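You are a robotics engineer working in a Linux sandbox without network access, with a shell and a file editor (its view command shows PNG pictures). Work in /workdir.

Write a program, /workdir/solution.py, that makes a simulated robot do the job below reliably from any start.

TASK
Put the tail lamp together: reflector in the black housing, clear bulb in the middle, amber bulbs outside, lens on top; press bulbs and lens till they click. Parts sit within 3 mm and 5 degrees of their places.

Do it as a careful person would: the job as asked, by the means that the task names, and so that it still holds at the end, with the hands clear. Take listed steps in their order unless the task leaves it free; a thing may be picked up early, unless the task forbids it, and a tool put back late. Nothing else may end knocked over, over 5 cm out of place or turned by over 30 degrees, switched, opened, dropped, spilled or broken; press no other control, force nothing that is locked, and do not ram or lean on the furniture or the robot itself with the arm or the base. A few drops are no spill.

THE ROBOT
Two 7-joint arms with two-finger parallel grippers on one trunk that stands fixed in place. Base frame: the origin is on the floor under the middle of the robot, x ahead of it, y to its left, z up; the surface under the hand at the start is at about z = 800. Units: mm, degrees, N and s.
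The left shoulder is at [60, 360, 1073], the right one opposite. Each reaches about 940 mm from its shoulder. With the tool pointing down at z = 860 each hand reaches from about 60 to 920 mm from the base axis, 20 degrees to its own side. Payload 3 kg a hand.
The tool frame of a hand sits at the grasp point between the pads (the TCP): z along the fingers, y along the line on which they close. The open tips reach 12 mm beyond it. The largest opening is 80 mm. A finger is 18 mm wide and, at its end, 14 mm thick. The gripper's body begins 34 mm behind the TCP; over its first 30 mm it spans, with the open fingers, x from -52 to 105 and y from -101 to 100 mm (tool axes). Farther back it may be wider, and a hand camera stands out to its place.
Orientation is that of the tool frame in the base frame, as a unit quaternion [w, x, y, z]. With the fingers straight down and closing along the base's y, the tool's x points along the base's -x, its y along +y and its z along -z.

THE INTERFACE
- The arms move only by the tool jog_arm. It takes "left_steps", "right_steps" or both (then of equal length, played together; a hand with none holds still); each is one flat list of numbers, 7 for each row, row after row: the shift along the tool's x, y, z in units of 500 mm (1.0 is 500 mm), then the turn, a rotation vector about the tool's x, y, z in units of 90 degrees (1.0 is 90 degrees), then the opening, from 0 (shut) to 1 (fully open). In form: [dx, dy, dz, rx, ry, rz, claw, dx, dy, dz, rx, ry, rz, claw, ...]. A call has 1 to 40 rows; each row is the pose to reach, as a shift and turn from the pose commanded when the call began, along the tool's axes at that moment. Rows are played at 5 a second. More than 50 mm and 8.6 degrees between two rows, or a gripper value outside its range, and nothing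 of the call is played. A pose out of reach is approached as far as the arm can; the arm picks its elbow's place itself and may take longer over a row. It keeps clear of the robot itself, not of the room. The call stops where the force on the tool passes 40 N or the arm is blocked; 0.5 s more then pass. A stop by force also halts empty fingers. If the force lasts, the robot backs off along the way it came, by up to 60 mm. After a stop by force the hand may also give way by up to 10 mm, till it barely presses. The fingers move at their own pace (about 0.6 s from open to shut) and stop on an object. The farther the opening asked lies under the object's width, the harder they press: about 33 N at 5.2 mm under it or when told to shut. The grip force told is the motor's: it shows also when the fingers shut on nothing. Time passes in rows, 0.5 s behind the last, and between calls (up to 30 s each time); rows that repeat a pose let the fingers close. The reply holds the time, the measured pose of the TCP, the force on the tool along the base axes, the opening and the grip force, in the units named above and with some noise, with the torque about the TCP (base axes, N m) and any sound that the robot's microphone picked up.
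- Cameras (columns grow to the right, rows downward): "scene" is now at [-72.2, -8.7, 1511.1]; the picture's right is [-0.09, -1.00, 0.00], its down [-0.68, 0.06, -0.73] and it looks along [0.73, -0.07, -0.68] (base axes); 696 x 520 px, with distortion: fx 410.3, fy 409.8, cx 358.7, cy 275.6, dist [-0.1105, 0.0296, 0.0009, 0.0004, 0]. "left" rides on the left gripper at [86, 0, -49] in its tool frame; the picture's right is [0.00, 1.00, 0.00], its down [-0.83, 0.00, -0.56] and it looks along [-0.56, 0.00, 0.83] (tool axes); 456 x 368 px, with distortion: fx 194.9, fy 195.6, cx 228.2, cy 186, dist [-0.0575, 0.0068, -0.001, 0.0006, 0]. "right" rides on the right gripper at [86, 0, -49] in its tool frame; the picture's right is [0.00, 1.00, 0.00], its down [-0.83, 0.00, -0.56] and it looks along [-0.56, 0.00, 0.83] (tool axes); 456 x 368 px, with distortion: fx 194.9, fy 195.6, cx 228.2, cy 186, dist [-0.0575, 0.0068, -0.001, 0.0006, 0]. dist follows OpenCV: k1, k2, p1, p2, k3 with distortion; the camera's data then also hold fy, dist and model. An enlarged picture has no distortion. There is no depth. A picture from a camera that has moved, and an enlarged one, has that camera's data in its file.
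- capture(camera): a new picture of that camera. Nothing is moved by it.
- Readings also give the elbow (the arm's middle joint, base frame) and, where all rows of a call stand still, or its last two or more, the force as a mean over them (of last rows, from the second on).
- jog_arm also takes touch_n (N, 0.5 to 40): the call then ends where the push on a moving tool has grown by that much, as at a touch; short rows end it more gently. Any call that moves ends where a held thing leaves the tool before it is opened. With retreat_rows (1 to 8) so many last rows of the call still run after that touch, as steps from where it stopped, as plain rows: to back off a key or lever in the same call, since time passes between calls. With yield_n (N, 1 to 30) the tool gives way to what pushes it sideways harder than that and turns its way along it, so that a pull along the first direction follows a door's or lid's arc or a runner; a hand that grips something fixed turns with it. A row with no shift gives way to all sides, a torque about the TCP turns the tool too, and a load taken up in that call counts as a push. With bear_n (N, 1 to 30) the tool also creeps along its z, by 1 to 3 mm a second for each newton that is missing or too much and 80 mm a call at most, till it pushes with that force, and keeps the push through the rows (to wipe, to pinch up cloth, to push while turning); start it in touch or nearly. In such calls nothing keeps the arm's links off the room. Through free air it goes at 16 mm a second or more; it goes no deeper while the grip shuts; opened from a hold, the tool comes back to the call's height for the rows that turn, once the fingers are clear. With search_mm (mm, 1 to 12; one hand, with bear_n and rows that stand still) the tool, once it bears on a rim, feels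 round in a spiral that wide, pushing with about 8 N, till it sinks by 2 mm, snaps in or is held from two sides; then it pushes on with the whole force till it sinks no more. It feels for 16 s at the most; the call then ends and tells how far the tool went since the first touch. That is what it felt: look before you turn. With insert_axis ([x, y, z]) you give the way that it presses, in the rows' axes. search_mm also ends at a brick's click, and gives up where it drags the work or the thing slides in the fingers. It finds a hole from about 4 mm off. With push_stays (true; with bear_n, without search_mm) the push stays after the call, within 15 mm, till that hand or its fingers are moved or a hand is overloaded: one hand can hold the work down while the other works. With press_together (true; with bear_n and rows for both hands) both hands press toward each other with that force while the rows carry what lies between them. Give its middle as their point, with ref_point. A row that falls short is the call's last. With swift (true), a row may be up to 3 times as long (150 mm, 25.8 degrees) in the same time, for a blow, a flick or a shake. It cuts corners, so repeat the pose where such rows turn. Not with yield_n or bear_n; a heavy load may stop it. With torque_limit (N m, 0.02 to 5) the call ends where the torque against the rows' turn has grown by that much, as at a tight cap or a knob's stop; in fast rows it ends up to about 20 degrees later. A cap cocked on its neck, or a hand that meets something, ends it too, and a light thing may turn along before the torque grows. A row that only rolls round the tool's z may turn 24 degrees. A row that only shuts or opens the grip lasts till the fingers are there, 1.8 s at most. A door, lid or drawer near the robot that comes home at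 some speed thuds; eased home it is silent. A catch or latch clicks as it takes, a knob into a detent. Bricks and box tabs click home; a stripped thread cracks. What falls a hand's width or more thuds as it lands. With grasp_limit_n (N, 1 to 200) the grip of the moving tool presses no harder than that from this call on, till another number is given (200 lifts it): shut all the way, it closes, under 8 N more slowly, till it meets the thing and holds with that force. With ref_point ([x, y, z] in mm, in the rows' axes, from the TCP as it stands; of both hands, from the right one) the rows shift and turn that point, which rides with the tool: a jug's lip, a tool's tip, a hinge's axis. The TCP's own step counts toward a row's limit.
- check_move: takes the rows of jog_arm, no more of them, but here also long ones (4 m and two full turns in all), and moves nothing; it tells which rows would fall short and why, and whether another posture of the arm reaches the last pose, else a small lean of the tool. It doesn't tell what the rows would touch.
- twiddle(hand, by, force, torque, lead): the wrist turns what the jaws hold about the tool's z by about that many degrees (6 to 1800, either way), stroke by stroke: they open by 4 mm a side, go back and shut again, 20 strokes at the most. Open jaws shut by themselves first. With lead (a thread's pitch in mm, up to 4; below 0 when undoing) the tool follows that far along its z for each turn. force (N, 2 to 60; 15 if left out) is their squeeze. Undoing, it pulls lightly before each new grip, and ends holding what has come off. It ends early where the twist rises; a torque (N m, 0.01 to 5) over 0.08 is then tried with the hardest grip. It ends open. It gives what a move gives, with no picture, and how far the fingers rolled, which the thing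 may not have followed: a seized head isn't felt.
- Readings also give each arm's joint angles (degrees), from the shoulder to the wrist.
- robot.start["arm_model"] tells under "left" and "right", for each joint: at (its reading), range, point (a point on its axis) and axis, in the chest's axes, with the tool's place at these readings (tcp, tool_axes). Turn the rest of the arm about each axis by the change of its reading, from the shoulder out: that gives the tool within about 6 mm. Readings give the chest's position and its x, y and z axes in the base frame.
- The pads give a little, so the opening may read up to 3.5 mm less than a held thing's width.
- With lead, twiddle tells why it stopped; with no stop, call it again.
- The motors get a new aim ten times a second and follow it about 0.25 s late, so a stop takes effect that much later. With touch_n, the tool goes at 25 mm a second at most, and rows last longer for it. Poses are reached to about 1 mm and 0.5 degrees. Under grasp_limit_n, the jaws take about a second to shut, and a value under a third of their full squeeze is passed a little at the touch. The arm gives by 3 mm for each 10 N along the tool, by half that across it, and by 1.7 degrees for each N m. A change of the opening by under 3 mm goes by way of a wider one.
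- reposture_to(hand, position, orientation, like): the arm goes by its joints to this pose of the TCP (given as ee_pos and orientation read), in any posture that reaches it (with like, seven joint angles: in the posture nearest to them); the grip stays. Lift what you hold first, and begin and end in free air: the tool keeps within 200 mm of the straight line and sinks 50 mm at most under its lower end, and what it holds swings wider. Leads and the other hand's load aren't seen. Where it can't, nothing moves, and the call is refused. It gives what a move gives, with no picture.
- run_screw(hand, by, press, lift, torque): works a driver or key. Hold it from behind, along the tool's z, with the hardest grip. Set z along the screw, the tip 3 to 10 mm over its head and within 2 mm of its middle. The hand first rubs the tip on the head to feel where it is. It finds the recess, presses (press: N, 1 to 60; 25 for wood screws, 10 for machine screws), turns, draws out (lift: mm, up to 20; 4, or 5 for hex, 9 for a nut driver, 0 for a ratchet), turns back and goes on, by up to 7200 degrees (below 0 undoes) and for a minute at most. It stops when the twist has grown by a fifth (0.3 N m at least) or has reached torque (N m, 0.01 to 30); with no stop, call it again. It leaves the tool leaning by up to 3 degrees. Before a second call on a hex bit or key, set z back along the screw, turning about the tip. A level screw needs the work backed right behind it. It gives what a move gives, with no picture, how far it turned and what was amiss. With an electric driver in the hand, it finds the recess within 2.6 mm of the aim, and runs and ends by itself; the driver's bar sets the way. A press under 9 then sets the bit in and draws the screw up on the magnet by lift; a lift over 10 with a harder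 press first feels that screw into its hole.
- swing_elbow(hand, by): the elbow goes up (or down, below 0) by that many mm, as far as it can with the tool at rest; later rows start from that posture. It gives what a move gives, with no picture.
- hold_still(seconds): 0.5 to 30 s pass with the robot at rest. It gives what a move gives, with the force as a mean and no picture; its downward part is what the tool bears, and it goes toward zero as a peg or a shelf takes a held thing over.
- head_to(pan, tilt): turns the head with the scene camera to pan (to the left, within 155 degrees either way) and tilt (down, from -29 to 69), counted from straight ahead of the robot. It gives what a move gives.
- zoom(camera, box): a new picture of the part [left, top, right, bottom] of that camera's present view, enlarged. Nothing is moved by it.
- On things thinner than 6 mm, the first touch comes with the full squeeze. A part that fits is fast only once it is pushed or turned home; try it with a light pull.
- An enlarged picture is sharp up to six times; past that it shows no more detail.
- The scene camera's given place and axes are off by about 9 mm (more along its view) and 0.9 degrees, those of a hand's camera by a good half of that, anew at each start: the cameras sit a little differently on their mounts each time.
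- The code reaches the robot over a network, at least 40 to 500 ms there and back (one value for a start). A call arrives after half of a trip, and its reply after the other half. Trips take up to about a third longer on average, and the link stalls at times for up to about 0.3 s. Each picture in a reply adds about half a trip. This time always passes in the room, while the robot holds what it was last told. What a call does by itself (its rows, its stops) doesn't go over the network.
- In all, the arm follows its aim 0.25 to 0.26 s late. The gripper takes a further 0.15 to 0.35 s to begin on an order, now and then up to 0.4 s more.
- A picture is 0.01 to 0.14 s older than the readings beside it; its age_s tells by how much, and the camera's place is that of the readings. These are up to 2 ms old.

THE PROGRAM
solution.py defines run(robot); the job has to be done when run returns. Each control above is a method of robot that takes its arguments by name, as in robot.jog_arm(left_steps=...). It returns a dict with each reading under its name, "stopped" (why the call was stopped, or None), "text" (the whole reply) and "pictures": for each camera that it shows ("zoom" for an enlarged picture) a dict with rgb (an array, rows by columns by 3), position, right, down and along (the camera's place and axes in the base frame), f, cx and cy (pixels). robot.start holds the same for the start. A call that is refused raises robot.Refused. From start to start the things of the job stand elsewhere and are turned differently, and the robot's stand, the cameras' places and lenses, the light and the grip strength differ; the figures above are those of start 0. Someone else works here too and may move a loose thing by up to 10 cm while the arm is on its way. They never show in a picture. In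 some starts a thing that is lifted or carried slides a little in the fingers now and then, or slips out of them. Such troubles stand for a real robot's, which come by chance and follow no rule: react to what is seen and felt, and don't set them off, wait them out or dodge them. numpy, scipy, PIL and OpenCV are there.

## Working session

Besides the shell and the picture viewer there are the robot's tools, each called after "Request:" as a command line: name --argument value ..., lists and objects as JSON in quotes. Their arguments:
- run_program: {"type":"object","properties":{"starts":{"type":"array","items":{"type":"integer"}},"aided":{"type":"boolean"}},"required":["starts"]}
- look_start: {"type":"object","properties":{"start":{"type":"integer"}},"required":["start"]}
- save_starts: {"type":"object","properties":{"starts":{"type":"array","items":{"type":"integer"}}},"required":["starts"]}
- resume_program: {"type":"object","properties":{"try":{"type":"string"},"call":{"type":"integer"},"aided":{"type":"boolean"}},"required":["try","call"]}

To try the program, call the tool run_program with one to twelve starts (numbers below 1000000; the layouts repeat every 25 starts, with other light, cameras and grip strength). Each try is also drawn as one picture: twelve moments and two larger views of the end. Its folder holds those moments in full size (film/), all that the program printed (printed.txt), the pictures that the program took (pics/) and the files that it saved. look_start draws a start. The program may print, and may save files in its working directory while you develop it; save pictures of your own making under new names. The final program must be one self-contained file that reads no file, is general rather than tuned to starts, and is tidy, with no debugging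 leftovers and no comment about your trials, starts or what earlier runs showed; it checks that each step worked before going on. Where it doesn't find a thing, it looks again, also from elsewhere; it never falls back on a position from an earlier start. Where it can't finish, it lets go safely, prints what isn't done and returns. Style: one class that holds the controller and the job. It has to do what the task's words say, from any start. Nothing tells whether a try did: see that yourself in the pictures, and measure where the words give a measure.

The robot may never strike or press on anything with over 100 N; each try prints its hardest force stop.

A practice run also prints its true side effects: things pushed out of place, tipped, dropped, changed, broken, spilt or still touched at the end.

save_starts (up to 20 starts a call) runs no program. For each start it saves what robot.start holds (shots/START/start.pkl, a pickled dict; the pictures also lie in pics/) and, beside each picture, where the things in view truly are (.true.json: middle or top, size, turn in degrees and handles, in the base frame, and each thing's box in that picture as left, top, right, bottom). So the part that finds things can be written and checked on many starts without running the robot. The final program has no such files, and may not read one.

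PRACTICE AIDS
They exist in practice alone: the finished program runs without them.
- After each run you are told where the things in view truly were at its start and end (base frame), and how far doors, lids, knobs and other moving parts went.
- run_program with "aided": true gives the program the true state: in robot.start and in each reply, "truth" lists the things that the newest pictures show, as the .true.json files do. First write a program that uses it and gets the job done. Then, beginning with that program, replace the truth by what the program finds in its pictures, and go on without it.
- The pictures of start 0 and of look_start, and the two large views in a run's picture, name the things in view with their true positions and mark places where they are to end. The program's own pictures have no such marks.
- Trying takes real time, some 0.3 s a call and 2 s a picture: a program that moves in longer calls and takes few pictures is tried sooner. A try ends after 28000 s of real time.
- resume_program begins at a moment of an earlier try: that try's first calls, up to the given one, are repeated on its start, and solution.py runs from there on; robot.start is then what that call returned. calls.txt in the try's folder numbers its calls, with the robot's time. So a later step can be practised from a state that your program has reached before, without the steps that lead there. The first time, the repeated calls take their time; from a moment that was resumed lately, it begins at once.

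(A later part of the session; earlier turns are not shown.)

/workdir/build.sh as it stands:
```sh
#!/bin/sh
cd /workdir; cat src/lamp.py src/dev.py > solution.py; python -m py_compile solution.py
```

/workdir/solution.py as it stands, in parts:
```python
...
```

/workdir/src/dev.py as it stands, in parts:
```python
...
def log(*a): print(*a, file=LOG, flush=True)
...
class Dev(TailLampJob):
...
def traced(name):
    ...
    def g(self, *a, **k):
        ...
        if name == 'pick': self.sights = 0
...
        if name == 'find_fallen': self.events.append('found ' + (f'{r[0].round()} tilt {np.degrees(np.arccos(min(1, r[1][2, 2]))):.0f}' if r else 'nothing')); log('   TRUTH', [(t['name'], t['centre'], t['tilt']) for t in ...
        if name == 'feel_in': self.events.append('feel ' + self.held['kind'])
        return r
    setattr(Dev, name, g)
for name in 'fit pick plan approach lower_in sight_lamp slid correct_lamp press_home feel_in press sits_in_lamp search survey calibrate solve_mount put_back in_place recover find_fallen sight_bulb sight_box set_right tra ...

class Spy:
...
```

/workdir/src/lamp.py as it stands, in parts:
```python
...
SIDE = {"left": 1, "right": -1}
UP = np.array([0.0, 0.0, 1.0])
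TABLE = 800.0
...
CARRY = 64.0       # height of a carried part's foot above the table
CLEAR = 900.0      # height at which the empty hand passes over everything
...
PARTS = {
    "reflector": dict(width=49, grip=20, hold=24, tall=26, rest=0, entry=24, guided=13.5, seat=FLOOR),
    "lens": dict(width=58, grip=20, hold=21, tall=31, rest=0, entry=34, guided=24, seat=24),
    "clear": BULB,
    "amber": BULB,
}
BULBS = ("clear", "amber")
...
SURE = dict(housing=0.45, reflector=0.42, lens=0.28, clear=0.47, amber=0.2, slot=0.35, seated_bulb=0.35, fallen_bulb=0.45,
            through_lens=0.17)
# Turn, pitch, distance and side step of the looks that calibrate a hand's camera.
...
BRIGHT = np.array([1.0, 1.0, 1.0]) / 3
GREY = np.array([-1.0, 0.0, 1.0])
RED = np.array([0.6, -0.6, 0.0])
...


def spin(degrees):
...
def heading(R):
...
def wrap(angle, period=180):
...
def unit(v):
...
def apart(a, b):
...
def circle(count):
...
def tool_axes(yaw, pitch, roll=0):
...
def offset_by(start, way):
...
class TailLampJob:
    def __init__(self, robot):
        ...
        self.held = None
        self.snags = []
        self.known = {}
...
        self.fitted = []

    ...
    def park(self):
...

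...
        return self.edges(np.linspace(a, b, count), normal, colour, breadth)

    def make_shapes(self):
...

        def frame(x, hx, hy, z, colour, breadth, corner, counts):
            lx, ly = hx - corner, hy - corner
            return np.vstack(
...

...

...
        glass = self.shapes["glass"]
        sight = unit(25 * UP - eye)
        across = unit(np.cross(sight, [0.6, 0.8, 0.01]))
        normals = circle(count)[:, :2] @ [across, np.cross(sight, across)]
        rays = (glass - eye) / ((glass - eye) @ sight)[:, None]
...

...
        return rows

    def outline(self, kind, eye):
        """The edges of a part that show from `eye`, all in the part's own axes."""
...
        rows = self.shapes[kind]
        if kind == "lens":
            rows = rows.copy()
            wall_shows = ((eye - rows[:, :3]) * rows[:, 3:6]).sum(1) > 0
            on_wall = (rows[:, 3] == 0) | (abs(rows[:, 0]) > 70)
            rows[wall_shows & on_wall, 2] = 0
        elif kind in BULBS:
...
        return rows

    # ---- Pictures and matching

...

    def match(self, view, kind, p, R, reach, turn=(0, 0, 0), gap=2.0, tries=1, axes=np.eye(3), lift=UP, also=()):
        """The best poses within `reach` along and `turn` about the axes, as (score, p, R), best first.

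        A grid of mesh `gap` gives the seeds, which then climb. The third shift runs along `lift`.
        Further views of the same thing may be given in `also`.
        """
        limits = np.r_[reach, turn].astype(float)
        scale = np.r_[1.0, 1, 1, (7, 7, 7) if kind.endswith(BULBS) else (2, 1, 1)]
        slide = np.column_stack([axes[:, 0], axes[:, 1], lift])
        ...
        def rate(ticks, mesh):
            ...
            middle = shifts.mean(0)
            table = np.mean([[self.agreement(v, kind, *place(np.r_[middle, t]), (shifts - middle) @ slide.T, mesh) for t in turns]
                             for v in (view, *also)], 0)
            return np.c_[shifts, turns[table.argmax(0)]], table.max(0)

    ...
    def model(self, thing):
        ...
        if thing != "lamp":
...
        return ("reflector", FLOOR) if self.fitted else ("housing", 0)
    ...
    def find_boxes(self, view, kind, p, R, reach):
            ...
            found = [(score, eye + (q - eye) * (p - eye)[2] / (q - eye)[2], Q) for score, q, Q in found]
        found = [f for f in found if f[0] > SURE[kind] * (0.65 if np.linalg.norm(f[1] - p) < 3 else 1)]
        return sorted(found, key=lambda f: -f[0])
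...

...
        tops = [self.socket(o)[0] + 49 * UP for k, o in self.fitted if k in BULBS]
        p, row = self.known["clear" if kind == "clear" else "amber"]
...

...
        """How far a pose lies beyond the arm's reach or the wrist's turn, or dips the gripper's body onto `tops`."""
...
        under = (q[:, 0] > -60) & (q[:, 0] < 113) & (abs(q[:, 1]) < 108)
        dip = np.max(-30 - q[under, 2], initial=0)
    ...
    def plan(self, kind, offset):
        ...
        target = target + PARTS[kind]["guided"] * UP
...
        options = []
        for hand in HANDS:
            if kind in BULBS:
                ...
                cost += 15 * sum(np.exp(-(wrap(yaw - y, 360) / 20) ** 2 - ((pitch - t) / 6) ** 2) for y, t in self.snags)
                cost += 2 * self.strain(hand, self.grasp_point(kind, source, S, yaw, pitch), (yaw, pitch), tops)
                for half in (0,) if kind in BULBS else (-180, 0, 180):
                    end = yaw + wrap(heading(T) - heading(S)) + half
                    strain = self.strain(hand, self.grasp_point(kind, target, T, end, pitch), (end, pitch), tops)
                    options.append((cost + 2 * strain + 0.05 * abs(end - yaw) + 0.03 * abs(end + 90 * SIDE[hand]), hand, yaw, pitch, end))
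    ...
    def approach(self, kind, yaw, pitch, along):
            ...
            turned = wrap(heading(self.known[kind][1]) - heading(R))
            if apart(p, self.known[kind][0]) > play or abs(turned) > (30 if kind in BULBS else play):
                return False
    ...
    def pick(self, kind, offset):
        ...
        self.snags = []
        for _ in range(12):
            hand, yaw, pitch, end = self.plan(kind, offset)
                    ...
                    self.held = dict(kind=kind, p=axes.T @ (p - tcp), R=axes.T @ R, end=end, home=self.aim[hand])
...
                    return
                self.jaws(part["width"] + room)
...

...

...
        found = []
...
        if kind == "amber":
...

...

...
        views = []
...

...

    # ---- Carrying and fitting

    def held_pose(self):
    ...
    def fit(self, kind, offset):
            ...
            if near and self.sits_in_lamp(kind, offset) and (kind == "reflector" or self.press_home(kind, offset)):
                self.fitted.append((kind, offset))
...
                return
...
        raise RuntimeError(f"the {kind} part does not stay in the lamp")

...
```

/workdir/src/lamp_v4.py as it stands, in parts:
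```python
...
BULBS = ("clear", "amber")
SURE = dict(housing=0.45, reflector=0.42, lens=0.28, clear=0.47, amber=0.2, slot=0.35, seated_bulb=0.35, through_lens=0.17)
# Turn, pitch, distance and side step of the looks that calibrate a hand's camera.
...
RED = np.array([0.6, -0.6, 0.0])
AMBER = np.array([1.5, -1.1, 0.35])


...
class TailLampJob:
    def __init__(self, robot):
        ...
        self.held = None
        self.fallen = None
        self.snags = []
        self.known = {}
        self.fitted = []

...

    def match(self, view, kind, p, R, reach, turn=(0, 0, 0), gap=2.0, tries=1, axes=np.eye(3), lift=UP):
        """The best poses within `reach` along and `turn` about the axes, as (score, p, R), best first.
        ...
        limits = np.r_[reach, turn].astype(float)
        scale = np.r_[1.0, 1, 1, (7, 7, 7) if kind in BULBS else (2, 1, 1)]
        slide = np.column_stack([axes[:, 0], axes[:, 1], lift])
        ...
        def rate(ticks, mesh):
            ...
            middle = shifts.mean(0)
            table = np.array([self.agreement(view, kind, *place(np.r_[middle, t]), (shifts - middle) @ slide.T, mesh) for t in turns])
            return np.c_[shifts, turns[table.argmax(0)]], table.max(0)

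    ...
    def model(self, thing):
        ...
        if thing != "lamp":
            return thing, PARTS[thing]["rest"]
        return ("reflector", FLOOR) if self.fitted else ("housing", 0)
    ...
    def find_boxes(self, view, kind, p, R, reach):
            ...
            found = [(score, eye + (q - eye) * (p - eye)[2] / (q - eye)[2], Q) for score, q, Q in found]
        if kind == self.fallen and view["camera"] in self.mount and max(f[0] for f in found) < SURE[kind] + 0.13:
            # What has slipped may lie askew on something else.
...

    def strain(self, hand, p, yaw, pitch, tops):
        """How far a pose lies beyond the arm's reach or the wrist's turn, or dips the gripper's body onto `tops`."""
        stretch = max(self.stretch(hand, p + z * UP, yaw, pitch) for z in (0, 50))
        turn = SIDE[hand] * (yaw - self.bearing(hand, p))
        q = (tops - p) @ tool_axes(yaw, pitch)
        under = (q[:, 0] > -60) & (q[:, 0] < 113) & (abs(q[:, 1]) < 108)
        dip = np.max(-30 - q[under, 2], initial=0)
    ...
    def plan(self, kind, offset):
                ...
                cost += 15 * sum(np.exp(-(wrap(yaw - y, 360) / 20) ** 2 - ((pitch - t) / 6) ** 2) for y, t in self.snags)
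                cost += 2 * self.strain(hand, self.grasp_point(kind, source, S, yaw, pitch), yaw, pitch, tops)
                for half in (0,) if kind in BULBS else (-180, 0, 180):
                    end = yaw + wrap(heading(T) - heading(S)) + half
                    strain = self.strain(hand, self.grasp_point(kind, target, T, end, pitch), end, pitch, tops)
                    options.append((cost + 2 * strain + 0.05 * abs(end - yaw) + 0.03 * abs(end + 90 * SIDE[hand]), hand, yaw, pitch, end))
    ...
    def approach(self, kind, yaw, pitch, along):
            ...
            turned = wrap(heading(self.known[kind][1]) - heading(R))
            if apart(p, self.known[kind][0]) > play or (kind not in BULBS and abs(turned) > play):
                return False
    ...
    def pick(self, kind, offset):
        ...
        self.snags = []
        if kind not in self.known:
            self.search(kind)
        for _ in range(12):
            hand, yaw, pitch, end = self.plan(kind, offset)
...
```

```bash
cd /workdir; cp src/lamp_v4.py src/lamp.py; python - <<'E'
s=open('src/lamp.py').read()
def rep(a,b,n=1):
    global s
    assert s.count(a)==n,(a,s.count(a))
    s=s.replace(a,b)
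rep('''BULBS = ("clear", "amber")
''','''BULBS = ("clear", "amber")
GLASS = 24.0       # height of the middle of a bulb's glass over its foot
RIM = 34.0         # height of the reflector's rim in the housing
# Tilt, and height of the glass's middle, in which a fallen bulb may come to rest.
POSTURES = ((0, 24), (0, 34), (0, 55), (40, 33), (90, 10), (90, 27), (90, 41))
''')
rep('seated_bulb=0.35, through_lens=0.17)','seated_bulb=0.35, fallen_bulb=0.45,\n            through_lens=0.17)')
rep('''AMBER = np.array([1.5, -1.1, 0.35])
''','''TINT = dict(clear=GREY + BRIGHT, amber=np.array([1.5, -1.1, 0.35]))
''')
rep('''        self.fallen = None
        self.snags = []
        self.known = {}
''','''        self.snags = []
        self.known = {}
        self.origin = {}
        self.rest = {kind: part["rest"] for kind, part in PARTS.items()}
''')
rep('''    def make_shapes(self):
        def line(a, b, normal, colour, breadth, count):
            return self.edges(np.linspace(a, b, count), normal, colour, breadth)

''','''    def line(self, a, b, normal, colour, breadth, count):
        return self.edges(np.linspace(a, b, count), normal, colour, breadth)

    def make_shapes(self):
        line = self.line

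''')
a=s.index('    def outline(self'); b=s.index('    # ---- Pictures and matching')
s=s[:a]+'''    def contour(self, kind, eye, count):
        """The edge that a bulb's glass shows from `eye`."""
        glass = self.shapes["glass"]
        sight = unit(25 * UP - eye)
        across = unit(np.cross(sight, [0.6, 0.8, 0.01]))
        normals = circle(count)[:, :2] @ [across, np.cross(sight, across)]
        rays = (glass - eye) / ((glass - eye) @ sight)[:, None]
        return self.edges(glass[np.argmax(rays @ normals.T, 0)], normals, TINT[kind], 9)

    def fallen_outline(self, kind, eye):
        """The edges of a bulb seen from any side, with the middle of its glass as their origin."""
        sight = unit(-eye)
        across = unit(np.cross(sight, UP) + 1e-6)
        up = np.cross(across, sight)
        glass = self.contour(kind, eye + GLASS * UP, 24)
        rows = [self.line(10 * side + 16 * UP, 10 * side + 31 * UP, side, TINT[kind], 9, 5) for side in (across, -across)]
        if abs(sight[2]) < 0.8:
            width, depth = abs(np.array([across, up])) @ [8, 2.5, 0]
            end = -0.8 * depth * up
            rows += [self.line(width * side + UP, width * side + 5 * UP, side, TINT["clear"], 9, 4) for side in (across, -across)]
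            rows += [self.line(end - 0.6 * width * across, end + 0.6 * width * across, -up, TINT["clear"], 9, 6)]
            if kind == "clear":
                glass = glass[glass[:, 3:6] @ up > -0.8]
        rows = np.vstack([glass] + rows)
        rows[:, 2] -= GLASS
        return rows

    def outline(self, kind, eye):
        """The edges of a part that show from `eye`, all in the part's own axes."""
        if kind.startswith("fallen "):
            return self.fallen_outline(kind.split()[1], eye)
        rows = self.shapes[kind]
        if kind == "lens":
            rows = rows.copy()
            wall_shows = ((eye - rows[:, :3]) * rows[:, 3:6]).sum(1) > 0
            on_wall = (rows[:, 3] == 0) | (abs(rows[:, 0]) > 70)
            rows[wall_shows & on_wall, 2] = 0
        elif kind in BULBS:
            rows = np.vstack([rows, self.contour(kind, eye, 40)])
        return rows

'''+s[b:]
rep('axes=np.eye(3), lift=UP):','axes=np.eye(3), lift=UP, also=()):')
rep('''The third shift runs along `lift`.
''','''The third shift runs along `lift`.
        Further views of the same thing may be given in `also`.
''')
rep('(7, 7, 7) if kind in BULBS else','(7, 7, 7) if kind.endswith(BULBS) else')
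rep('''            table = np.array([self.agreement(view, kind, *place(np.r_[middle, t]), (shifts - middle) @ slide.T, mesh) for t in turns])
''','''            table = np.mean([[self.agreement(v, kind, *place(np.r_[middle, t]), (shifts - middle) @ slide.T, mesh) for t in turns]
                             for v in (view, *also)], 0)
''')
rep('return thing, PARTS[thing]["rest"]','return thing, self.rest[thing]')
a=s.index('        if kind == self.fallen and'); b=s.index('        found = [f for f in found if f[0] > SURE[kind] * (0.65')
s=s[:a]+s[b:]
rep('''    def strain(self, hand, p, yaw, pitch, tops):
        """How far a pose lies beyond the arm's reach or the wrist's turn, or dips the gripper's body onto `tops`."""
        stretch = max(self.stretch(hand, p + z * UP, yaw, pitch) for z in (0, 50))
        turn = SIDE[hand] * (yaw - self.bearing(hand, p))
        q = (tops - p) @ tool_axes(yaw, pitch)
''','''    def bulb_tops(self, kind):
        """Where bulbs may stand in the way of the gripper's body."""
        tops = [self.socket(o)[0] + 49 * UP for k, o in self.fitted if k in BULBS]
        p, row = self.known["clear" if kind == "clear" else "amber"]
        return np.array(tops + [p + 44 * n * row[:, 0] + 41 * UP for n in range(-2, 3)])

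    def strain(self, hand, p, angles, tops):
        """How far a pose lies beyond the arm's reach or the wrist's turn, or dips the gripper's body onto `tops`."""
        stretch = max(self.stretch(hand, p + z * UP, *angles) for z in (0, 50))
        turn = SIDE[hand] * (angles[0] - self.bearing(hand, p))
        q = (tops - p) @ tool_axes(*angles)
''')
a=s.index('        tops = [self.socket(o)[0] + 49 * UP for k, o in self.fitted if k in BULBS]\n        if "amber"'); b=s.index('        options = []\n        for hand in HANDS:')
s=s[:a]+'        tops = self.bulb_tops(kind)\n'+s[b:]
rep('source, S, yaw, pitch), yaw, pitch, tops)','source, S, yaw, pitch), (yaw, pitch), tops)')
rep('target, T, end, pitch), end, pitch, tops)','target, T, end, pitch), (end, pitch), tops)')
rep('or (kind not in BULBS and abs(turned) > play):','or abs(turned) > (30 if kind in BULBS else play):')
rep('''        if kind not in self.known:
            self.search(kind)
        for _ in range(12):''','''        for _ in range(12):''')
rep('''                    self.fallen = None
''','''                    self.origin.setdefault(kind, (p, R))
''')
rep('''                self.fitted.append((kind, offset))
                return
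            self.fallen, self.known[kind] = kind, (p, spin(heading(R)))
            self.search(kind)
''','''                self.fitted.append((kind, offset))
                self.known[kind], self.rest[kind] = self.origin[kind], PARTS[kind]["rest"]
                return
            self.recover(kind, p, spin(heading(R)))
''')
rep('''    # ---- Carrying and fitting
''','''    # ---- Recovering a part that has slipped

    def sight_bulb(self, kind, views, spot, reach):
        """Poses that a fallen bulb may have about a spot, the likeliest first; p is the middle of its glass."""
        view, *also = views
        shape, table = "fallen " + kind, self.table[self.hand]
        found = []
        for tilt, height in POSTURES:
            R = Rotation.from_euler("zy", [45, tilt], degrees=True).as_matrix()
            found += self.match(view, shape, np.r_[spot[:2], table + height], R, (reach, reach, 0), (0, 0, 180 if tilt else 0),
                                gap=3, tries=1 + reach // 50, also=also)
        if kind == "amber":
            spots = self.amber_spots(view, table + 28)
            home, row = self.origin[kind]
            found = [f for f in found if any(apart(f[1], s) < 15 for s in spots) and (abs(f[1] - home) @ abs(row[:, 0]) < 30 or f[2][2, 2] < 0.5
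                                                                                     or abs((f[1] - home) @ row[:, 1]) > 12)]
        found = sorted((f for f in found if not self.in_lamp(f[1], 15)), key=lambda f: -f[0])[:4]
        found = [self.match(view, shape, p, R, (4, 4, 4), (24, 24, 45), gap=1.8, axes=R, lift=R[:, 2], also=also)[0] for _, p, R in found]
        return sorted((f for f in found if f[0] > SURE["fallen_bulb"]), key=lambda f: -f[0])

    def sight_box(self, kind, views, spot, R):
        """Poses that the fallen reflector or lens may have about a spot, the likeliest first."""
        view, *also = views
        spot = np.r_[spot[:2], self.table[self.hand]]
        found = self.match(view, kind, spot, R, (120, 120, 0), (0, 0, 90), gap=4.5, tries=3, also=also)
        if found[0][0] < SURE[kind] + 0.13:
            askew = self.match(view, kind, spot + 24 * UP, R, (48, 48, 24), (36, 18, 30), gap=6, tries=4, axes=R, also=also)
            found += [(score - 0.04, q, Q) for score, q, Q in askew]
        return sorted((f for f in found if f[0] > 0.75 * SURE[kind]), key=lambda f: -f[0])

    def look_twice(self, point, distance, radius):
        views = []
        for turn in (140, 50):
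            self.look_from(point, turn, -turn / 6, distance)
            views.append(self.picture(point, radius))
        return views

    def find_fallen(self, kind, p, R):
        """The pose of a part that was last seen at p, however it lies; None if it is not found."""
        p = np.r_[p[:2], TABLE + 20]
        for spot in (p, p, *(p + 150 * circle(4))):
            views = self.look_twice(spot, 260, 170)
            if kind not in BULBS:
                found = self.sight_box(kind, views, spot, R)
                return found[0][1:] if found else None
            for _, q, _ in self.sight_bulb(kind, views, spot, 120)[:2]:
                found = self.sight_bulb(kind, self.look_twice(q, 170, 55), q, 21)
                if found:
                    return found[0][1:]
        return None

    def transfer(self, kind, grip, goal, width):
        """Takes a part at one stance and sets it down softly at about another; tells whether it got there."""
        self.jaws(width + 16)
        self.travel(offset_by(grip, max(50, CLEAR - grip[2]) * UP))
        if not (self.move(offset_by(grip, 15 * UP), step=10, touch_n=3) and self.settle(grip, step=3, touch_n=3)):
            self.lift(1)
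        self.jaws(0, grasp_limit_n=PARTS[kind]["grip"])
        taken = self.now[self.hand + "_opening"] < width + 4 and self.lift(60, step=8)
        taken = taken and self.now[self.hand + "_opening"] > width - 9 and self.travel(offset_by(goal, 70 * UP), step=20)
        if taken and self.move(offset_by(goal, 25 * UP), step=10, touch_n=3):
            self.lift(-35, step=1, touch_n=1.5)
        self.jaws(width + 5)
        self.jaws(width + 14)
        self.rise(CLEAR + 40)
        return taken

    def set_right(self, kind, p, R, lengthwise):
        """Brings a part that lies askew to a free place on the table, or stands a bulb that lies there up on the lens."""
        table, bulb = self.table[self.hand], kind in BULBS
        axis = R[:, 2 if bulb else 0]
        flat = bulb and p[2] < table + 15
        lengthwise = lengthwise and flat
        tips = p + 8 * axis[2] * axis - 6 * UP if bulb else p + 10 * R[:, 2]
        if bulb and np.all(abs((p - self.socket(0)[0]) @ self.socket(0)[1])[:2] < (78, 27)):
            tips[2] = max(tips[2], table + RIM + 0.5)
        yaw = np.degrees(np.arctan2(axis[1], axis[0])) + 90 * lengthwise
        tops = self.bulb_tops("reflector")[:-5]
        _, hand, half, pitch, roll = min(
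            (self.strain(hand, tips + 12 * UP, (yaw + half, pitch, roll), tops) + abs(pitch) + 2 * abs(roll) + 10 * (half % 360 == 0)
             + 15 * (hand != self.hand), hand, half, pitch, roll)
            for hand in HANDS for half in range(-360, 361, 180) for pitch in (0, -20, 20) for roll in (0, -12, 12))
        self.use(hand)
        tips[2] += self.table[hand] - table
        table = self.table[hand]
        grip = np.r_[tips - 12 * tool_axes(yaw + half, pitch, roll)[:, 2], yaw + half, pitch, roll]
        dome_at_camera = half % 360 == 180
        if flat and dome_at_camera and not (lengthwise or pitch):
            self.search("lens")
            lens, L = self.known["lens"]
            place = lens + L[:, 0] * np.sign(L[:, 0] @ (self.shoulder[hand] - lens)) * 15 + PARTS["lens"]["tall"] * UP
            angles = self.bearing(hand, place) - 180 * SIDE[hand], -90, 0
            goal = np.r_[place + GLASS * UP - 6 * tool_axes(*angles)[:, 2], angles]
        else:
            place, home = self.origin["reflector" if bulb else kind]
            turn = 90 if lengthwise else 180 * dome_at_camera
            end = self.bearing(hand, place) - turn * SIDE[hand] if bulb else grip[3] + wrap(heading(home) - grip[3])
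            goal = np.r_[place[:2], table + 22, end, pitch, 0]
        return place if self.transfer(kind, grip, goal, 41 if lengthwise else PARTS[kind]["width"]) else None

    def recover(self, kind, p, R):
        """Finds a part that left the hand at p and gets it to stand upright, ready for a new pick."""
        misses = 0
        for _ in range(8):
            self.known[kind] = p, R
            seen = self.find_fallen(kind, p, R)
            if not seen:
                break
            p, Q = seen
            height = p[2] - self.table[self.hand]
            if kind in BULBS and Q[2, 2] > 0.85 and not any(apart(p, self.socket(o)[0]) < 30 for o in (-50, 0, 50)):
                self.rest[kind] = min((0, 10, 18, 31), key=lambda rest: abs(rest + GLASS - height))
                self.known[kind] = p - GLASS * UP, R
                break
            if kind not in BULBS and Q[2, 2] > 0.995 and height < 5:
                self.known[kind] = seen
                break
            place = self.set_right(kind, p, Q, misses % 2 == 1)
            misses = misses + 1 if place is None else 0
            if place is not None:
                p, R = place, self.origin[kind][1]
        else:
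            raise RuntimeError(f"the {kind} part has slipped and cannot be taken up")
        if not self.measure(kind, 15, 45 if kind in BULBS else 115):
            self.search(kind)

    # ---- Carrying and fitting
''')
open('src/lamp.py','w').write(s)
d=open('src/dev.py').read()
d=d.replace("put_back in_place'","put_back in_place recover find_fallen sight_bulb sight_box set_right transfer'")
d=d.replace("        if name == 'feel_in':","        if name == 'transfer': self.events.append(f'transfer {a[0]} p{a[2][4]:.0f} w{a[3]} {r}')\n        if name == 'find_fallen': self.events.append('found ' + (f'{r[0].round()} tilt {np.degrees(np.arccos(min(1, r[1][2, 2]))):.0f}' if r else 'nothing')); log('   TRUTH', [(t['name'], t['centre'], t['tilt']) for t in self.robot.truth or [] if a[0] in t['name']])\n        if name == 'feel_in':")
open('src/dev.py','w').write(d)
E
cat > src/exp9.py <<'E'

_sl = Dev.sight_lamp
def sight_lamp(self, offset):
    kind = self.held['kind']
    if not hasattr(self, 'rng'):
        self.rng = np.random.default_rng(int(abs(sum(self.robot.start['right_ee_pos'])) * 10)); self.done = set()
    rng = self.rng; key = len(self.fitted)
    if key in DROPS and key not in self.done:
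        self.done.add(key); phase = rng.choice(PHASES)
        over = self.stance_for(offset, CARRY)
        if phase == 'travel':
            over = offset_by(over, 15 * spin(over[3])[:, 0] + np.r_[rng.normal(0, 10, 2), 0])
            self.rise(over[2]); f = rng.uniform(0.0, 0.45); start = self.aim[self.hand]
            self.move(start + f * (over - start) * 0.8, step=25)
            self.claw[self.hand] = 0.45 if kind in BULBS else 1; self.move(start + (f + 0.3) * (over - start), step=25)
        else:
            _sl(self, offset)
            if not self.holding(): return
            over = self.stance_for(offset, CARRY)
            if phase == 'entry': self.move(over); self.move(self.stance_for(offset, rng.uniform(27, 45), rng.normal(0, 1.5, 2)), step=10)
            if phase == 'over': q = offset_by(over, np.r_[rng.normal(0, 16, 2), 0]); q[3] += rng.normal(0, 6); self.travel(q)
            self.jaws(PARTS[kind]['width'] + 20)
        self.jaws(0)
        log('#### DROP', kind, phase, self.robot.count); self.events.append(f'DROP {kind} {phase}')
        return
    _sl(self, offset)
Dev.sight_lamp = sight_lamp
E
(cat src/lamp.py src/dev.py src/exp9.py; echo "DROPS={1,2}; PHASES=['travel','travel','entry']") > solution.py; python -m py_compile solution.py
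```

```text
(no output)
```

Request:
run_program --starts '[241,243]' --aided true

```text
start 241: the program ran to its end; ended at 587 s after 297 calls; force stops 0; side effects: none; picture: runs/032_start241/film.png
truly, at the start (base frame, mm): tail lamp housing middle [734.0, -81.0, 812.0], turned -90.0 degrees; lamp reflector middle [607.0, -13.0, 813.0], turned -173.0 degrees; amber bulb middle [782.0, 102.0, 830.0], turned -75.0 degrees; clear bulb middle [793.0, 60.0, 830.0], turned -75.0 degrees; amber bulb middle [771.0, 145.0, 830.0], turned -75.0 degrees; tail lamp lens middle [635.0, -200.0, 815.0], turned 78.0 degrees; used spark plug middle [840.0, -201.0, 810.0], turned -102.0 degrees; new spark plug middle [840.0, -253.0, 810.0], turned -82.0 degrees; bulb block middle [782.0, 102.0, 809.0], turned -75.0 degrees; long engine bolt middle [839.0, -60.0, 808.0], turned -80.0 degrees; blue rag middle [866.0, -342.0, 803.0], its own corners [[794.0, -286.0, 803.0], [814.0, -414.0, 803.0], [940.0, -398.0, 805.0], [921.0, -270.0, 804.0]], 100% lying open; battery pack latch middle [844.0, -450.0, 831.0], turned to -0.0 degrees (shut 0.0, open 14.0); wire brush middle [930.0, -150.0, 820.0], turned -87.0 degrees
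truly, at the end (base frame, mm): tail lamp housing middle [735.0, -81.0, 812.0], turned -89.0 degrees; lamp reflector middle [735.0, -80.0, 821.0], turned -89.0 degrees; amber bulb middle [658.0, -169.0, 841.0], turned -95.0 degrees; clear bulb middle [735.0, -81.0, 829.0], turned -89.0 degrees; amber bulb middle [771.0, 145.0, 830.0], turned -75.0 degrees; tail lamp lens middle [635.0, -200.0, 815.0], turned 78.0 degrees
truly, parts that move: battery pack latch turns from 0 (shut) to 14 (open) degrees: -0 at the start, -0 to -0 on the way, -0 at the end; spark plug tester button slides from 0 (shut) to 3 (open) mm: -0 at the start, -0 to -0 on the way, -0 at the end; vice jaw slides from 0 (shut) to 60 (open) mm: 36 at the start, 36 to 36 on the way, 36 at the end; vice handle turns from 0 (shut) to 5400 (open) degrees: 3240 at the start, 3240 to 3240 on the way, 3240 at the end; contact arm of the spark plug tester turns from 0 (shut) to 108 (open) degrees: 108 at the start, 108 to 108 on the way, 108 at the end
Stopped: the amber part could not be picked. Not fitted: amber, amber, lens
['DROP clear entry', 'DROP amber entry', 'found [ 733. -125.  835.] tilt 13', 'transfer amber p0 w20 True', 'found [627.  -7. 812.] tilt 100', 'search lens', 'REACH', 'transfer amber p-90 w20 False', 'found nothing', 'search amber', 'search amber', 'search amber', 'search amber', 'search amber', 'search amber', 'search amber', 'search amber', 'search amber', 'search amber', 'search amber', 'search amber', 'search amber'] t=587 cpu=130 pics=108

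start 243: the program ran to its end; ended at 398 s after 259 calls; force stops 0; side effects: none; picture: runs/032_start243/film.png
truly, at the start (base frame, mm): tail lamp housing middle [732.0, -165.0, 812.0], turned -84.0 degrees; lamp reflector middle [628.0, 35.0, 813.0], turned -86.0 degrees; amber bulb middle [710.0, 68.0, 830.0], turned -92.0 degrees; clear bulb middle [709.0, 24.0, 830.0], turned -92.0 degrees; amber bulb middle [711.0, 112.0, 830.0], turned -92.0 degrees; tail lamp lens middle [614.0, -250.0, 815.0], turned -71.0 degrees; bulb block middle [710.0, 68.0, 809.0], turned -92.0 degrees
truly, at the end (base frame, mm): tail lamp housing middle [733.0, -164.0, 812.0], turned -84.0 degrees; lamp reflector middle [733.0, -164.0, 821.0], turned -83.0 degrees; amber bulb middle [738.0, -214.0, 829.0], turned -84.0 degrees; clear bulb middle [733.0, -164.0, 829.0], turned -84.0 degrees; amber bulb middle [727.0, -115.0, 829.0], turned -82.0 degrees; tail lamp lens middle [733.0, -164.0, 840.0], turned -83.0 degrees
truly, parts that move: battery pack latch turns from 0 (shut) to 14 (open) degrees: -0 at the start, -0 to -0 on the way, -0 at the end; spark plug tester button slides from 0 (shut) to 3 (open) mm: -0 at the start, -0 to -0 on the way, -0 at the end; vice jaw slides from 0 (shut) to 60 (open) mm: 36 at the start, 36 to 36 on the way, 36 at the end; vice handle turns from 0 (shut) to 5400 (open) degrees: 3240 at the start, 3240 to 3240 on the way, 3240 at the end; contact arm of the spark plug tester turns from 0 (shut) to 108 (open) degrees: 108 at the start, 108 to 108 on the way, 108 at the end
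The tail lamp is together.
['DROP clear travel', 'found [713. -54. 824.] tilt 1', 'DROP amber travel', 'found [723. -49. 824.] tilt 1'] t=398 cpu=88 pics=81
```

```bash
cd /workdir; awk '/#### DROP amber/{f=1} f' runs/032_start241/log.txt | grep -v "match fallen" | cut -c1-250 | head -100
```

```text
#### DROP amber entry 101
< lower_in False
    161.3 r  [728.1, -132.3, 871.6] F [-0.7, -0.2, -0.3] M [0.0, -0.02, -0.02] op 34.1 0.0 q47 110.5 -140.6   
> sits_in_lamp (amber -50)
    162.4 r  [727.1, -132.4, 877.5] F [0.7, -0.4, -0.1] M [0.0, 0.01, 0.0] op 34.1 0.0 q47 110.8 -140.8   
    163.4 r  [729.1, -129.8, 877.6] F [-0.1, 0.2, -0.4] M [0.03, 0.0, 0.0] op 34.1 0.0 q47 110.2 -140.8   
    pic 34 fit:amber_sits_in_lamp:amber
      match reflector (10, 10, 0) (0.68 [735.03 -79.95 808.77] yaw90.7) tilt0.0 []
      match reflector (6, 6, 0) (0.68 [734.98 -79.99 808.77] yaw90.7) tilt0.0 []
    pic 35 fit:amber_sits_in_lamp:amber
      match amber (3, 3, 3) (0.22 [ 732.88 -127.05  807.84] yaw90.7) tilt0.0 []
< sits_in_lamp False
> recover (amber [ 733.87 -131.93  833.08] yaw90.4)
> find_fallen (amber [ 733.87 -131.93  833.08] yaw90.4)
    165.2 r  [729.5, -129.8, 901.0] F [0.5, -0.8, 0.2] M [-0.03, -0.02, -0.02] op 34.1 0.0 q47 110.7 -141.9   
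    166.9 r  [724.8, -128.8, 998.0] F [0.5, 0.0, 0.9] M [0.02, 0.0, 0.02] op 34.1 0.0 q47 102.6 -123.9   
    pic 36 recover:amber_find_fallen:amber
    170.6 r  [720.6, -166.1, 991.3] F [-0.3, -0.4, 0.2] M [0.0, -0.02, 0.03] op 34.1 0.1 q47 83.6 -54.2   
    pic 37 recover:amber_find_fallen:amber
> sight_bulb (amber [ 733.87 -131.93  820.  ] 120)
< sight_bulb ((0.62 [ 733.11 -125.26  835.81] yaw39.2) (0.61 [ 732.28 -124.59  828.28] yaw-29.0) (0.52 [ 733.   -124.4   828.77] yaw35.4))
    185.5 r  [707.8, -113.1, 924.7] F [0.5, 0.5, -0.3] M [0.01, -0.02, -0.02] op 34.1 0.0 q47 106.6 -117.8   
    pic 38 recover:amber_find_fallen:amber
    189.2 r  [735.2, -123.7, 925.5] F [-0.8, -0.2, 0.0] M [0.0, 0.0, 0.01] op 34.1 0.1 q47 77.2 -52.5   
    pic 39 recover:amber_find_fallen:amber
> sight_bulb (amber [ 733.11 -125.26  835.81] 21)
< sight_bulb ((0.60 [ 732.97 -125.25  835.41] yaw25.0))
< find_fallen ([ 732.97 -125.25  835.41] yaw25.0)
   TRUTH [('amber bulb', [733.0, -126.0, 831.0], 18), ('amber bulb', [771.0, 145.0, 830.0], 0)]
> set_right (amber [ 732.97 -125.25  835.41] yaw25.0 False)
> transfer (amber [ 732.12 -123.72  849.    -60.65    0.      0.  ] [607.2  -11.54 822.77 212.48   0.     0.  ] 20)
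    199.0 r  [734.7, -123.3, 925.9] F [-0.5, 0.0, 0.3] M [0.0, 0.01, -0.01] op 36.1 0.0 q47 77.9 -52.4   
    203.5 r  [731.9, -123.5, 901.0] F [-0.4, 0.7, 0.1] M [-0.02, -0.02, 0.02] op 36.1 0.1 q47 85.3 63.9   
    205.8 r {'touch_n': 3} [731.8, -124.5, 864.9] F [0.3, 0.0, 0.6] M [0.0, -0.02, -0.01] op 36.1 0.0 q47 85.6 63.0   
    207.7 r {'touch_n': 3} [731.6, -124.4, 849.2] F [-0.6, -0.2, 0.0] M [0.0, 0.03, -0.01] op 36.1 0.0 q47 85.5 62.8   
    208.8 r {'touch_n': 3} [731.8, -123.3, 849.3] F [-0.2, 0.7, -0.5] M [0.0, 0.01, -0.01] op 36.1 0.1 q47 84.8 62.9   
    209.8 r {'touch_n': 3} [731.8, -123.3, 848.2] F [0.3, 0.4, 0.6] M [-0.01, 0.01, 0.01] op 36.1 0.0 q47 84.8 62.9   
    210.8 r {'touch_n': 3} [732.7, -124.3, 849.3] F [-0.3, 0.5, 0.0] M [-0.05, 0.02, -0.03] op 36.1 0.2 q47 85.2 63.3   
    211.9 r {'touch_n': 3} [731.6, -124.1, 849.5] F [-0.1, 0.4, 1.2] M [0.03, 0.03, 0.0] op 36.1 0.0 q47 85.5 62.8   
    214.5 r {'grasp_limit_n': 15} [731.5, -124.2, 849.6] F [-1.3, 0.1, 0.7] M [0.05, 0.06, -0.02] op 19.4 12.2 q47 85.4 62.8   
    217.0 r  [732.2, -123.6, 909.1] F [0.3, -0.3, -0.4] M [0.01, 0.03, 0.02] op 19.3 11.7 q47 85.0 63.8   
    221.7 r  [669.0, -67.5, 900.7] F [-0.5, 0.7, 0.1] M [-0.01, -0.02, 0.01] op 19.3 11.9 q47 97.1 -59.7   
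    226.1 r  [608.1, -12.2, 893.6] F [-0.5, -0.4, 0.9] M [0.03, 0.02, -0.01] op 18.5 12.2 q47 104.2 -175.3   
    228.8 r {'touch_n': 3} [606.6, -11.1, 847.8] F [-0.9, -0.4, 0.2] M [-0.01, -0.01, 0.02] op 18.5 11.9 q47 104.4 -174.6   
    231.2 r {'touch_n': 1.5} [607.0, -10.2, 840.9] F [0.8, -1.0, 0.9] M [-0.03, -0.03, 0.03] op 18.5 11.6 q47 104.1 -174.4 stopped in row 8 (right hand): the force  
    233.5 r  [606.9, -10.2, 840.9] F [-0.2, 0.0, -0.5] M [0.0, -0.02, 0.02] op 26.4 0.0 q47 104.1 -174.4   
    234.6 r  [606.9, -10.2, 840.9] F [-0.3, 0.1, -0.5] M [-0.02, -0.02, -0.01] op 33.6 0.1 q47 104.1 -174.4   
    236.9 r  [606.8, -12.1, 940.2] F [-0.1, -0.2, -0.3] M [-0.03, 0.02, 0.01] op 33.6 0.0 q47 103.4 -175.7   
< transfer True
< set_right [607.2  -11.54 800.77]
> find_fallen (amber [607.2  -11.54 800.77] yaw104.1)
    239.1 r  [596.3, -11.4, 995.4] F [0.1, 0.1, -0.3] M [0.01, 0.04, 0.01] op 33.6 0.0 q47 117.5 -115.4   
    pic 40 recover:amber_find_fallen:amber
    242.8 r  [603.2, -47.9, 993.8] F [0.3, 0.6, 0.4] M [-0.02, -0.01, 0.0] op 33.6 0.1 q47 101.4 -49.5   
    pic 41 recover:amber_find_fallen:amber
> sight_bulb (amber [607.2  -11.54 820.  ] 120)
< sight_bulb ((0.59 [627.52  -7.43 812.27] yaw31.3) (0.47 [628.45  -9.02 822.49] yaw43.0))
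    262.9 r  [600.7, -2.5, 900.0] F [-0.2, 0.0, -0.1] M [-0.01, 0.04, -0.04] op 33.6 0.1 q47 116.1 -108.0   
    pic 42 recover:amber_find_fallen:amber
    266.6 r  [629.0, -4.2, 904.9] F [-0.8, -0.2, -0.7] M [0.03, 0.03, -0.01] op 33.6 0.0 q47 92.7 -47.2   
    pic 43 recover:amber_find_fallen:amber
> sight_bulb (amber [627.52  -7.43 812.27] 21)
< sight_bulb ((0.52 [627.18  -7.29 812.34] yaw33.2))
< find_fallen ([627.18  -7.29 812.34] yaw33.2)
   TRUTH [('amber bulb', [624.0, -10.0, 810.0], 90), ('amber bulb', [771.0, 145.0, 830.0], 0)]
> set_right (amber [627.18  -7.29 812.34] yaw33.2 False)
> search (lens)
    279.9 r  [633.5, -223.3, 973.1] F [0.0, -0.4, 0.8] M [0.02, 0.0, -0.01] op 33.6 0.1 q47 112.5 -62.0   
    pic 44 set_right:amber_search:lens
      match lens (135, 135, 0) (0.63 [ 635.72 -200.17  800.77] yaw78.2) tilt0.0 [0.2, 0.12]
      match lens (6, 6, 0) (0.63 [ 635.76 -200.07  800.77] yaw78.2) tilt0.0 []
> transfer (amber [626.14  -8.1  818.57 218.01   0.     0.  ] [ 626.82 -216.33  855.77  194.22  -90.      0.  ] 20)
    283.3 r  [633.5, -222.8, 973.1] F [-0.5, -0.5, -0.7] M [-0.02, -0.03, -0.02] op 35.6 0.1 q47 112.3 -61.6   
    288.0 r  [625.6, -7.8, 899.1] F [0.3, 0.2, -0.1] M [-0.02, -0.02, 0.01] op 35.6 0.0 q47 99.3 -180.5   
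    291.4 r {'touch_n': 3} [627.5, -8.1, 834.2] F [0.2, 0.7, 0.2] M [-0.02, -0.01, 0.03] op 35.6 0.0 q47 99.3 -179.3   
    293.3 r {'touch_n': 3} [627.6, -8.1, 818.8] F [0.1, -0.3, 0.1] M [0.03, 0.0, 0.0] op 35.6 0.1 q47 98.9 -179.0   
    294.4 r {'touch_n': 3} [626.6, -8.1, 819.2] F [0.5, 0.8, -0.8] M [0.01, -0.02, 0.02] op 35.6 0.0 q47 99.5 -179.2   
    295.4 r {'touch_n': 3} [626.9, -7.1, 818.0] F [0.0, 0.0, 0.4] M [-0.04, 0.0, 0.02] op 35.6 0.0 q47 99.2 -179.1   
    296.5 r {'touch_n': 3} [626.8, -8.0, 818.0] F [0.6, -0.3, 0.1] M [0.01, 0.01, -0.01] op 35.6 0.0 q47 99.1 -178.9   
    297.5 r {'touch_n': 3} [625.8, -8.1, 819.0] F [0.1, 0.5, -0.6] M [0.01, -0.02, 0.03] op 35.6 0.1 q47 99.3 -178.8   
    299.8 r {'grasp_limit_n': 15} [625.8, -8.1, 819.0] F [0.3, -0.1, -0.2] M [0.01, -0.02, 0.01] op 19.0 11.7 q47 99.3 -178.8   
    302.2 r  [626.4, -8.6, 878.6] F [0.0, 0.8, -0.4] M [0.02, -0.01, -0.06] op 18.9 12.4 q47 99.8 -179.7   
    303.5 r  [626.4, -9.2, 900.6] F [0.3, -1.1, 0.5] M [0.04, 0.02, -0.03] op 18.9 11.9 q47 99.8 -180.9   
    307.6 r  [627.7, -162.1, 921.3] F [-0.5, 0.5, 0.0] M [0.0, -0.05, -0.02] op 18.9 12.4 q47 133.7 -86.2   ['row 10 (row 10: joint 5 at its end (1 is at the shoulder); short by 7.0 mm and 3.0 degrees)']
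    309.9 r  [627.3, -161.5, 920.1] F [-0.8, 0.0, -0.5] M [0.01, 0.0, 0.01] op 29.8 0.0 q47 133.8 -86.0   
    312.0 r  [627.3, -161.5, 920.1] F [-0.9, 0.6, 0.1] M [0.0, -0.02, 0.0] op 34.2 0.2 q47 133.8 -86.0   
    313.2 r  [625.6, -161.9, 938.6] F [-0.1, 0.4, -0.1] M [0.0, -0.07, -0.03] op 34.2 0.0 q47 134.7 -87.1   
< transfer False
> find_fallen (amber [627.18  -7.29 812.34] yaw104.1)
    315.5 r  [615.9, -4.5, 993.5] F [1.1, 0.5, -0.3] M [-0.02, -0.03, -0.01] op 34.2 0.0 q47 107.6 -92.5   
    pic 45 recover:amber_find_fallen:amber
    319.2 r  [622.7, -43.3, 992.8] F [-0.9, -0.5, -0.4] M [0.01, -0.03, -0.01] op 34.2 0.1 q47 91.6 -16.7   
    pic 46 recover:amber_find_fallen:amber
> sight_bulb (amber [627.18  -7.29 820.  ] 120)
< sight_bulb ()
    327.8 r  [617.4, -6.3, 996.1] F [0.9, -0.2, 0.3] M [-0.08, 0.01, 0.0] op 34.2 0.0 q47 107.4 -93.1   
    pic 47 recover:amber_find_fallen:amber
    331.5 r  [622.4, -41.7, 993.4] F [-0.8, -0.1, 0.6] M [0.01, 0.01, 0.0] op 34.2 0.2 q47 91.0 -16.6   
    pic 48 recover:amber_find_fallen:amber
> sight_bulb (amber [627.18  -7.29 820.  ] 120)
```

```bash
cd /workdir; cat > src/exp10.py <<'E'

def run(robot):
    job = Dev(Spy(robot)); job.stack.append('x')
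    for job.hand in HANDS: job.park()
    for hand, places in (('right', ((620, -200), (750, -325), (570, -120), (660, 100))), ('left', ((620, -200), (640, 100)))):
        job.hand = hand
        for x, y in places:
            p = np.array([x, y, 950.]); b = job.bearing(hand, p)
            for turn in (-90, 60, 90, 110, 130, 150):
                yaw = b - SIDE[hand] * turn
                job.travel(np.r_[p, yaw, 0, 0])
                start = job.aim[hand]; back = tool_axes(*start[3:]).T; out = []
                for pitch in (-70, -90):
                    path = list(np.linspace(start, np.r_[x, y, 925, yaw, pitch, 0], 14)[1:]) + list(np.linspace(np.r_[x, y, 925, yaw, pitch, 0], np.r_[x, y, 855, yaw, pitch, 0], 4)[1:])
                    rows = [[*(back @ (q - start)[:3] / 500), *(Rotation.from_matrix(back @ tool_axes(*q[3:])).as_rotvec(degrees=True) / 90), 1] for q in path]
                    r = robot.check_move(**{hand + '_steps': [float(v) for row in rows for v in row]})
                    log(hand, x, y, turn, pitch, r['text'][:330].replace('\n', ' '))
        job.park()
E
cat src/lamp.py src/dev.py src/exp10.py > solution.py
```

```text
(no output)
```

Request:
run_program --starts '[241]' --aided true

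```text
start 241: the program ran to its end; ended at 135 s after 118 calls; force stops 0; side effects: none; picture: runs/033_start241/film.png
truly, at the start (base frame, mm): tail lamp housing middle [734.0, -81.0, 812.0], turned -90.0 degrees; lamp reflector middle [607.0, -13.0, 813.0], turned -173.0 degrees; amber bulb middle [782.0, 102.0, 830.0], turned -75.0 degrees; clear bulb middle [793.0, 60.0, 830.0], turned -75.0 degrees; amber bulb middle [771.0, 145.0, 830.0], turned -75.0 degrees; tail lamp lens middle [635.0, -200.0, 815.0], turned 78.0 degrees; used spark plug middle [840.0, -201.0, 810.0], turned -102.0 degrees; new spark plug middle [840.0, -253.0, 810.0], turned -82.0 degrees; bulb block middle [782.0, 102.0, 809.0], turned -75.0 degrees; long engine bolt middle [839.0, -60.0, 808.0], turned -80.0 degrees; blue rag middle [866.0, -342.0, 803.0], its own corners [[794.0, -286.0, 803.0], [814.0, -414.0, 803.0], [940.0, -398.0, 805.0], [921.0, -270.0, 804.0]], 100% lying open; battery pack latch middle [844.0, -450.0, 831.0], turned to -0.0 degrees (shut 0.0, open 14.0); wire brush middle [930.0, -150.0, 820.0], turned -87.0 degrees
truly, at the end (base frame, mm): tail lamp housing middle [734.0, -81.0, 812.0], turned -90.0 degrees; lamp reflector middle [607.0, -13.0, 813.0], turned -173.0 degrees; amber bulb middle [782.0, 102.0, 830.0], turned -75.0 degrees; clear bulb middle [793.0, 60.0, 830.0], turned -75.0 degrees; amber bulb middle [771.0, 145.0, 830.0], turned -75.0 degrees; tail lamp lens middle [635.0, -200.0, 815.0], turned 78.0 degrees
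truly, parts that move: battery pack latch turns from 0 (shut) to 14 (open) degrees: -0 at the start, -0 to -0 on the way, -0 at the end; spark plug tester button slides from 0 (shut) to 3 (open) mm: -0 at the start, -0 to -0 on the way, -0 at the end; vice jaw slides from 0 (shut) to 60 (open) mm: 36 at the start, 36 to 36 on the way, 36 at the end; vice handle turns from 0 (shut) to 5400 (open) degrees: 3240 at the start, 3240 to 3240 on the way, 3240 at the end
```

```bash
cd /workdir; grep -E "^(right|left)" runs/033_start241/log.txt | sed -E 's/\(1 is at the shoulder\)//g; s/ +/ /g' | cut -c1-150
```

```text
right 620 -200 -90 -70 every row is in reach
right 620 -200 -90 -90 every row is in reach
right 620 -200 60 -70 every row is in reach
right 620 -200 60 -90 every row is in reach
right 620 -200 90 -70 every row is in reach
right 620 -200 90 -90 every row is in reach
right 620 -200 110 -70 every row is in reach
right 620 -200 110 -90 every row is in reach
right 620 -200 130 -70 every row is in reach
right 620 -200 130 -90 every row is in reach
right 620 -200 150 -70 every row is in reach
right 620 -200 150 -90 every row is in reach
right 750 -325 -90 -70 every row is in reach
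right 750 -325 -90 -90 every row is in reach
right 750 -325 60 -70 right hand would fall short: row 12, 13, 14, 15, 16 (row 12: the arm is stretched; short by 3.0 mm and 7.0 degrees; no clear pos
right 750 -325 60 -90 right hand would fall short: row 9, 10, 11, 12, 13, 14, 15, 16 (row 9: the arm is stretched; short by 2.0 mm and 6.0 degrees; no
right 750 -325 90 -70 every row is in reach
right 750 -325 90 -90 every row is in reach
right 750 -325 110 -70 every row is in reach
right 750 -325 110 -90 every row is in reach
right 750 -325 130 -70 every row is in reach
right 750 -325 130 -90 every row is in reach
right 750 -325 150 -70 every row is in reach
right 750 -325 150 -90 every row is in reach
right 570 -120 -90 -70 every row is in reach
right 570 -120 -90 -90 every row is in reach
right 570 -120 60 -70 every row is in reach
right 570 -120 60 -90 every row is in reach
right 570 -120 90 -70 every row is in reach
right 570 -120 90 -90 every row is in reach
right 570 -120 110 -70 every row is in reach
right 570 -120 110 -90 every row is in reach
right 570 -120 130 -70 every row is in reach
right 570 -120 130 -90 every row is in reach
right 570 -120 150 -70 every row is in reach
right 570 -120 150 -90 every row is in reach
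right 660 100 -90 -70 every row is in reach
right 660 100 -90 -90 right hand would fall short: row 15, 16 (row 15: joint 2 at its end ; short by 12.0 mm and 0.0 degrees; no clear posture reaches
right 660 100 60 -70 right hand would fall short: row 5, 6, 7, 8, 9, 10, 11, 12, 13, 14, 15, 16 (row 5: the arm is stretched; short by 2.0 mm and 3.0 
right 660 100 60 -90 right hand would fall short: row 4, 5, 6, 7, 8, 9, 10, 11, 12, 13, 14, 15, 16 (row 4: the arm is stretched; short by 1.0 mm and 4
right 660 100 90 -70 every row is in reach
right 660 100 90 -90 right hand would fall short: row 15, 16 (row 15: the arm is stretched; short by 10.0 mm and 0.0 degrees; no clear posture reaches
right 660 100 110 -70 every row is in reach
right 660 100 110 -90 every row is in reach
right 660 100 130 -70 every row is in reach
right 660 100 130 -90 every row is in reach
right 660 100 150 -70 every row is in reach
right 660 100 150 -90 every row is in reach
left 620 -200 -90 -70 left hand would fall short: row 12, 13, 14, 15, 16 (row 12: the arm is stretched; short by 4.0 mm and 7.0 degrees; no clear post
left 620 -200 -90 -90 left hand would fall short: row 9, 10, 11, 12, 13, 14, 15, 16 (row 9: the arm is stretched; short by 2.0 mm and 6.0 degrees; no 
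left 620 -200 60 -70 left hand would fall short: row 3, 4, 5, 6, 7, 8, 9, 10, 11, 12, 13, 14, 15, 16 (row 3: the arm is stretched; short by 3.0 mm and
left 620 -200 60 -90 left hand would fall short: row 2, 3, 4, 5, 6, 7, 8, 9, 10, 11, 12, 13, 14, 15, 16 (row 2: the arm is stretched; short by 1.0 mm 
left 620 -200 90 -70 left hand would fall short: row 11, 12, 13, 14, 15, 16 (row 11: the arm is stretched; short by 3.0 mm and 5.0 degrees; no clear p
left 620 -200 90 -90 left hand would fall short: row 9, 10, 11, 12, 13, 14, 15, 16 (row 9: the arm is stretched; short by 4.0 mm and 7.0 degrees; no c
left 620 -200 110 -70 every row is in reach
left 620 -200 110 -90 every row is in reach
left 620 -200 130 -70 every row is in reach
left 620 -200 130 -90 every row is in reach
left 620 -200 150 -70 every row is in reach
left 620 -200 150 -90 every row is in reach
left 640 100 -90 -70 every row is in reach
left 640 100 -90 -90 every row is in reach
left 640 100 60 -70 every row is in reach
left 640 100 60 -90 left hand would fall short: row 15, 16 (row 15: the arm is stretched; short by 21.0 mm and 0.0 degrees; no clear posture reaches t
left 640 100 90 -70 every row is in reach
left 640 100 90 -90 every row is in reach
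left 640 100 110 -70 every row is in reach
left 640 100 110 -90 every row is in reach
left 640 100 130 -70 every row is in reach
left 640 100 130 -90 every row is in reach
left 640 100 150 -70 every row is in reach
left 640 100 150 -90 every row is in reach
```

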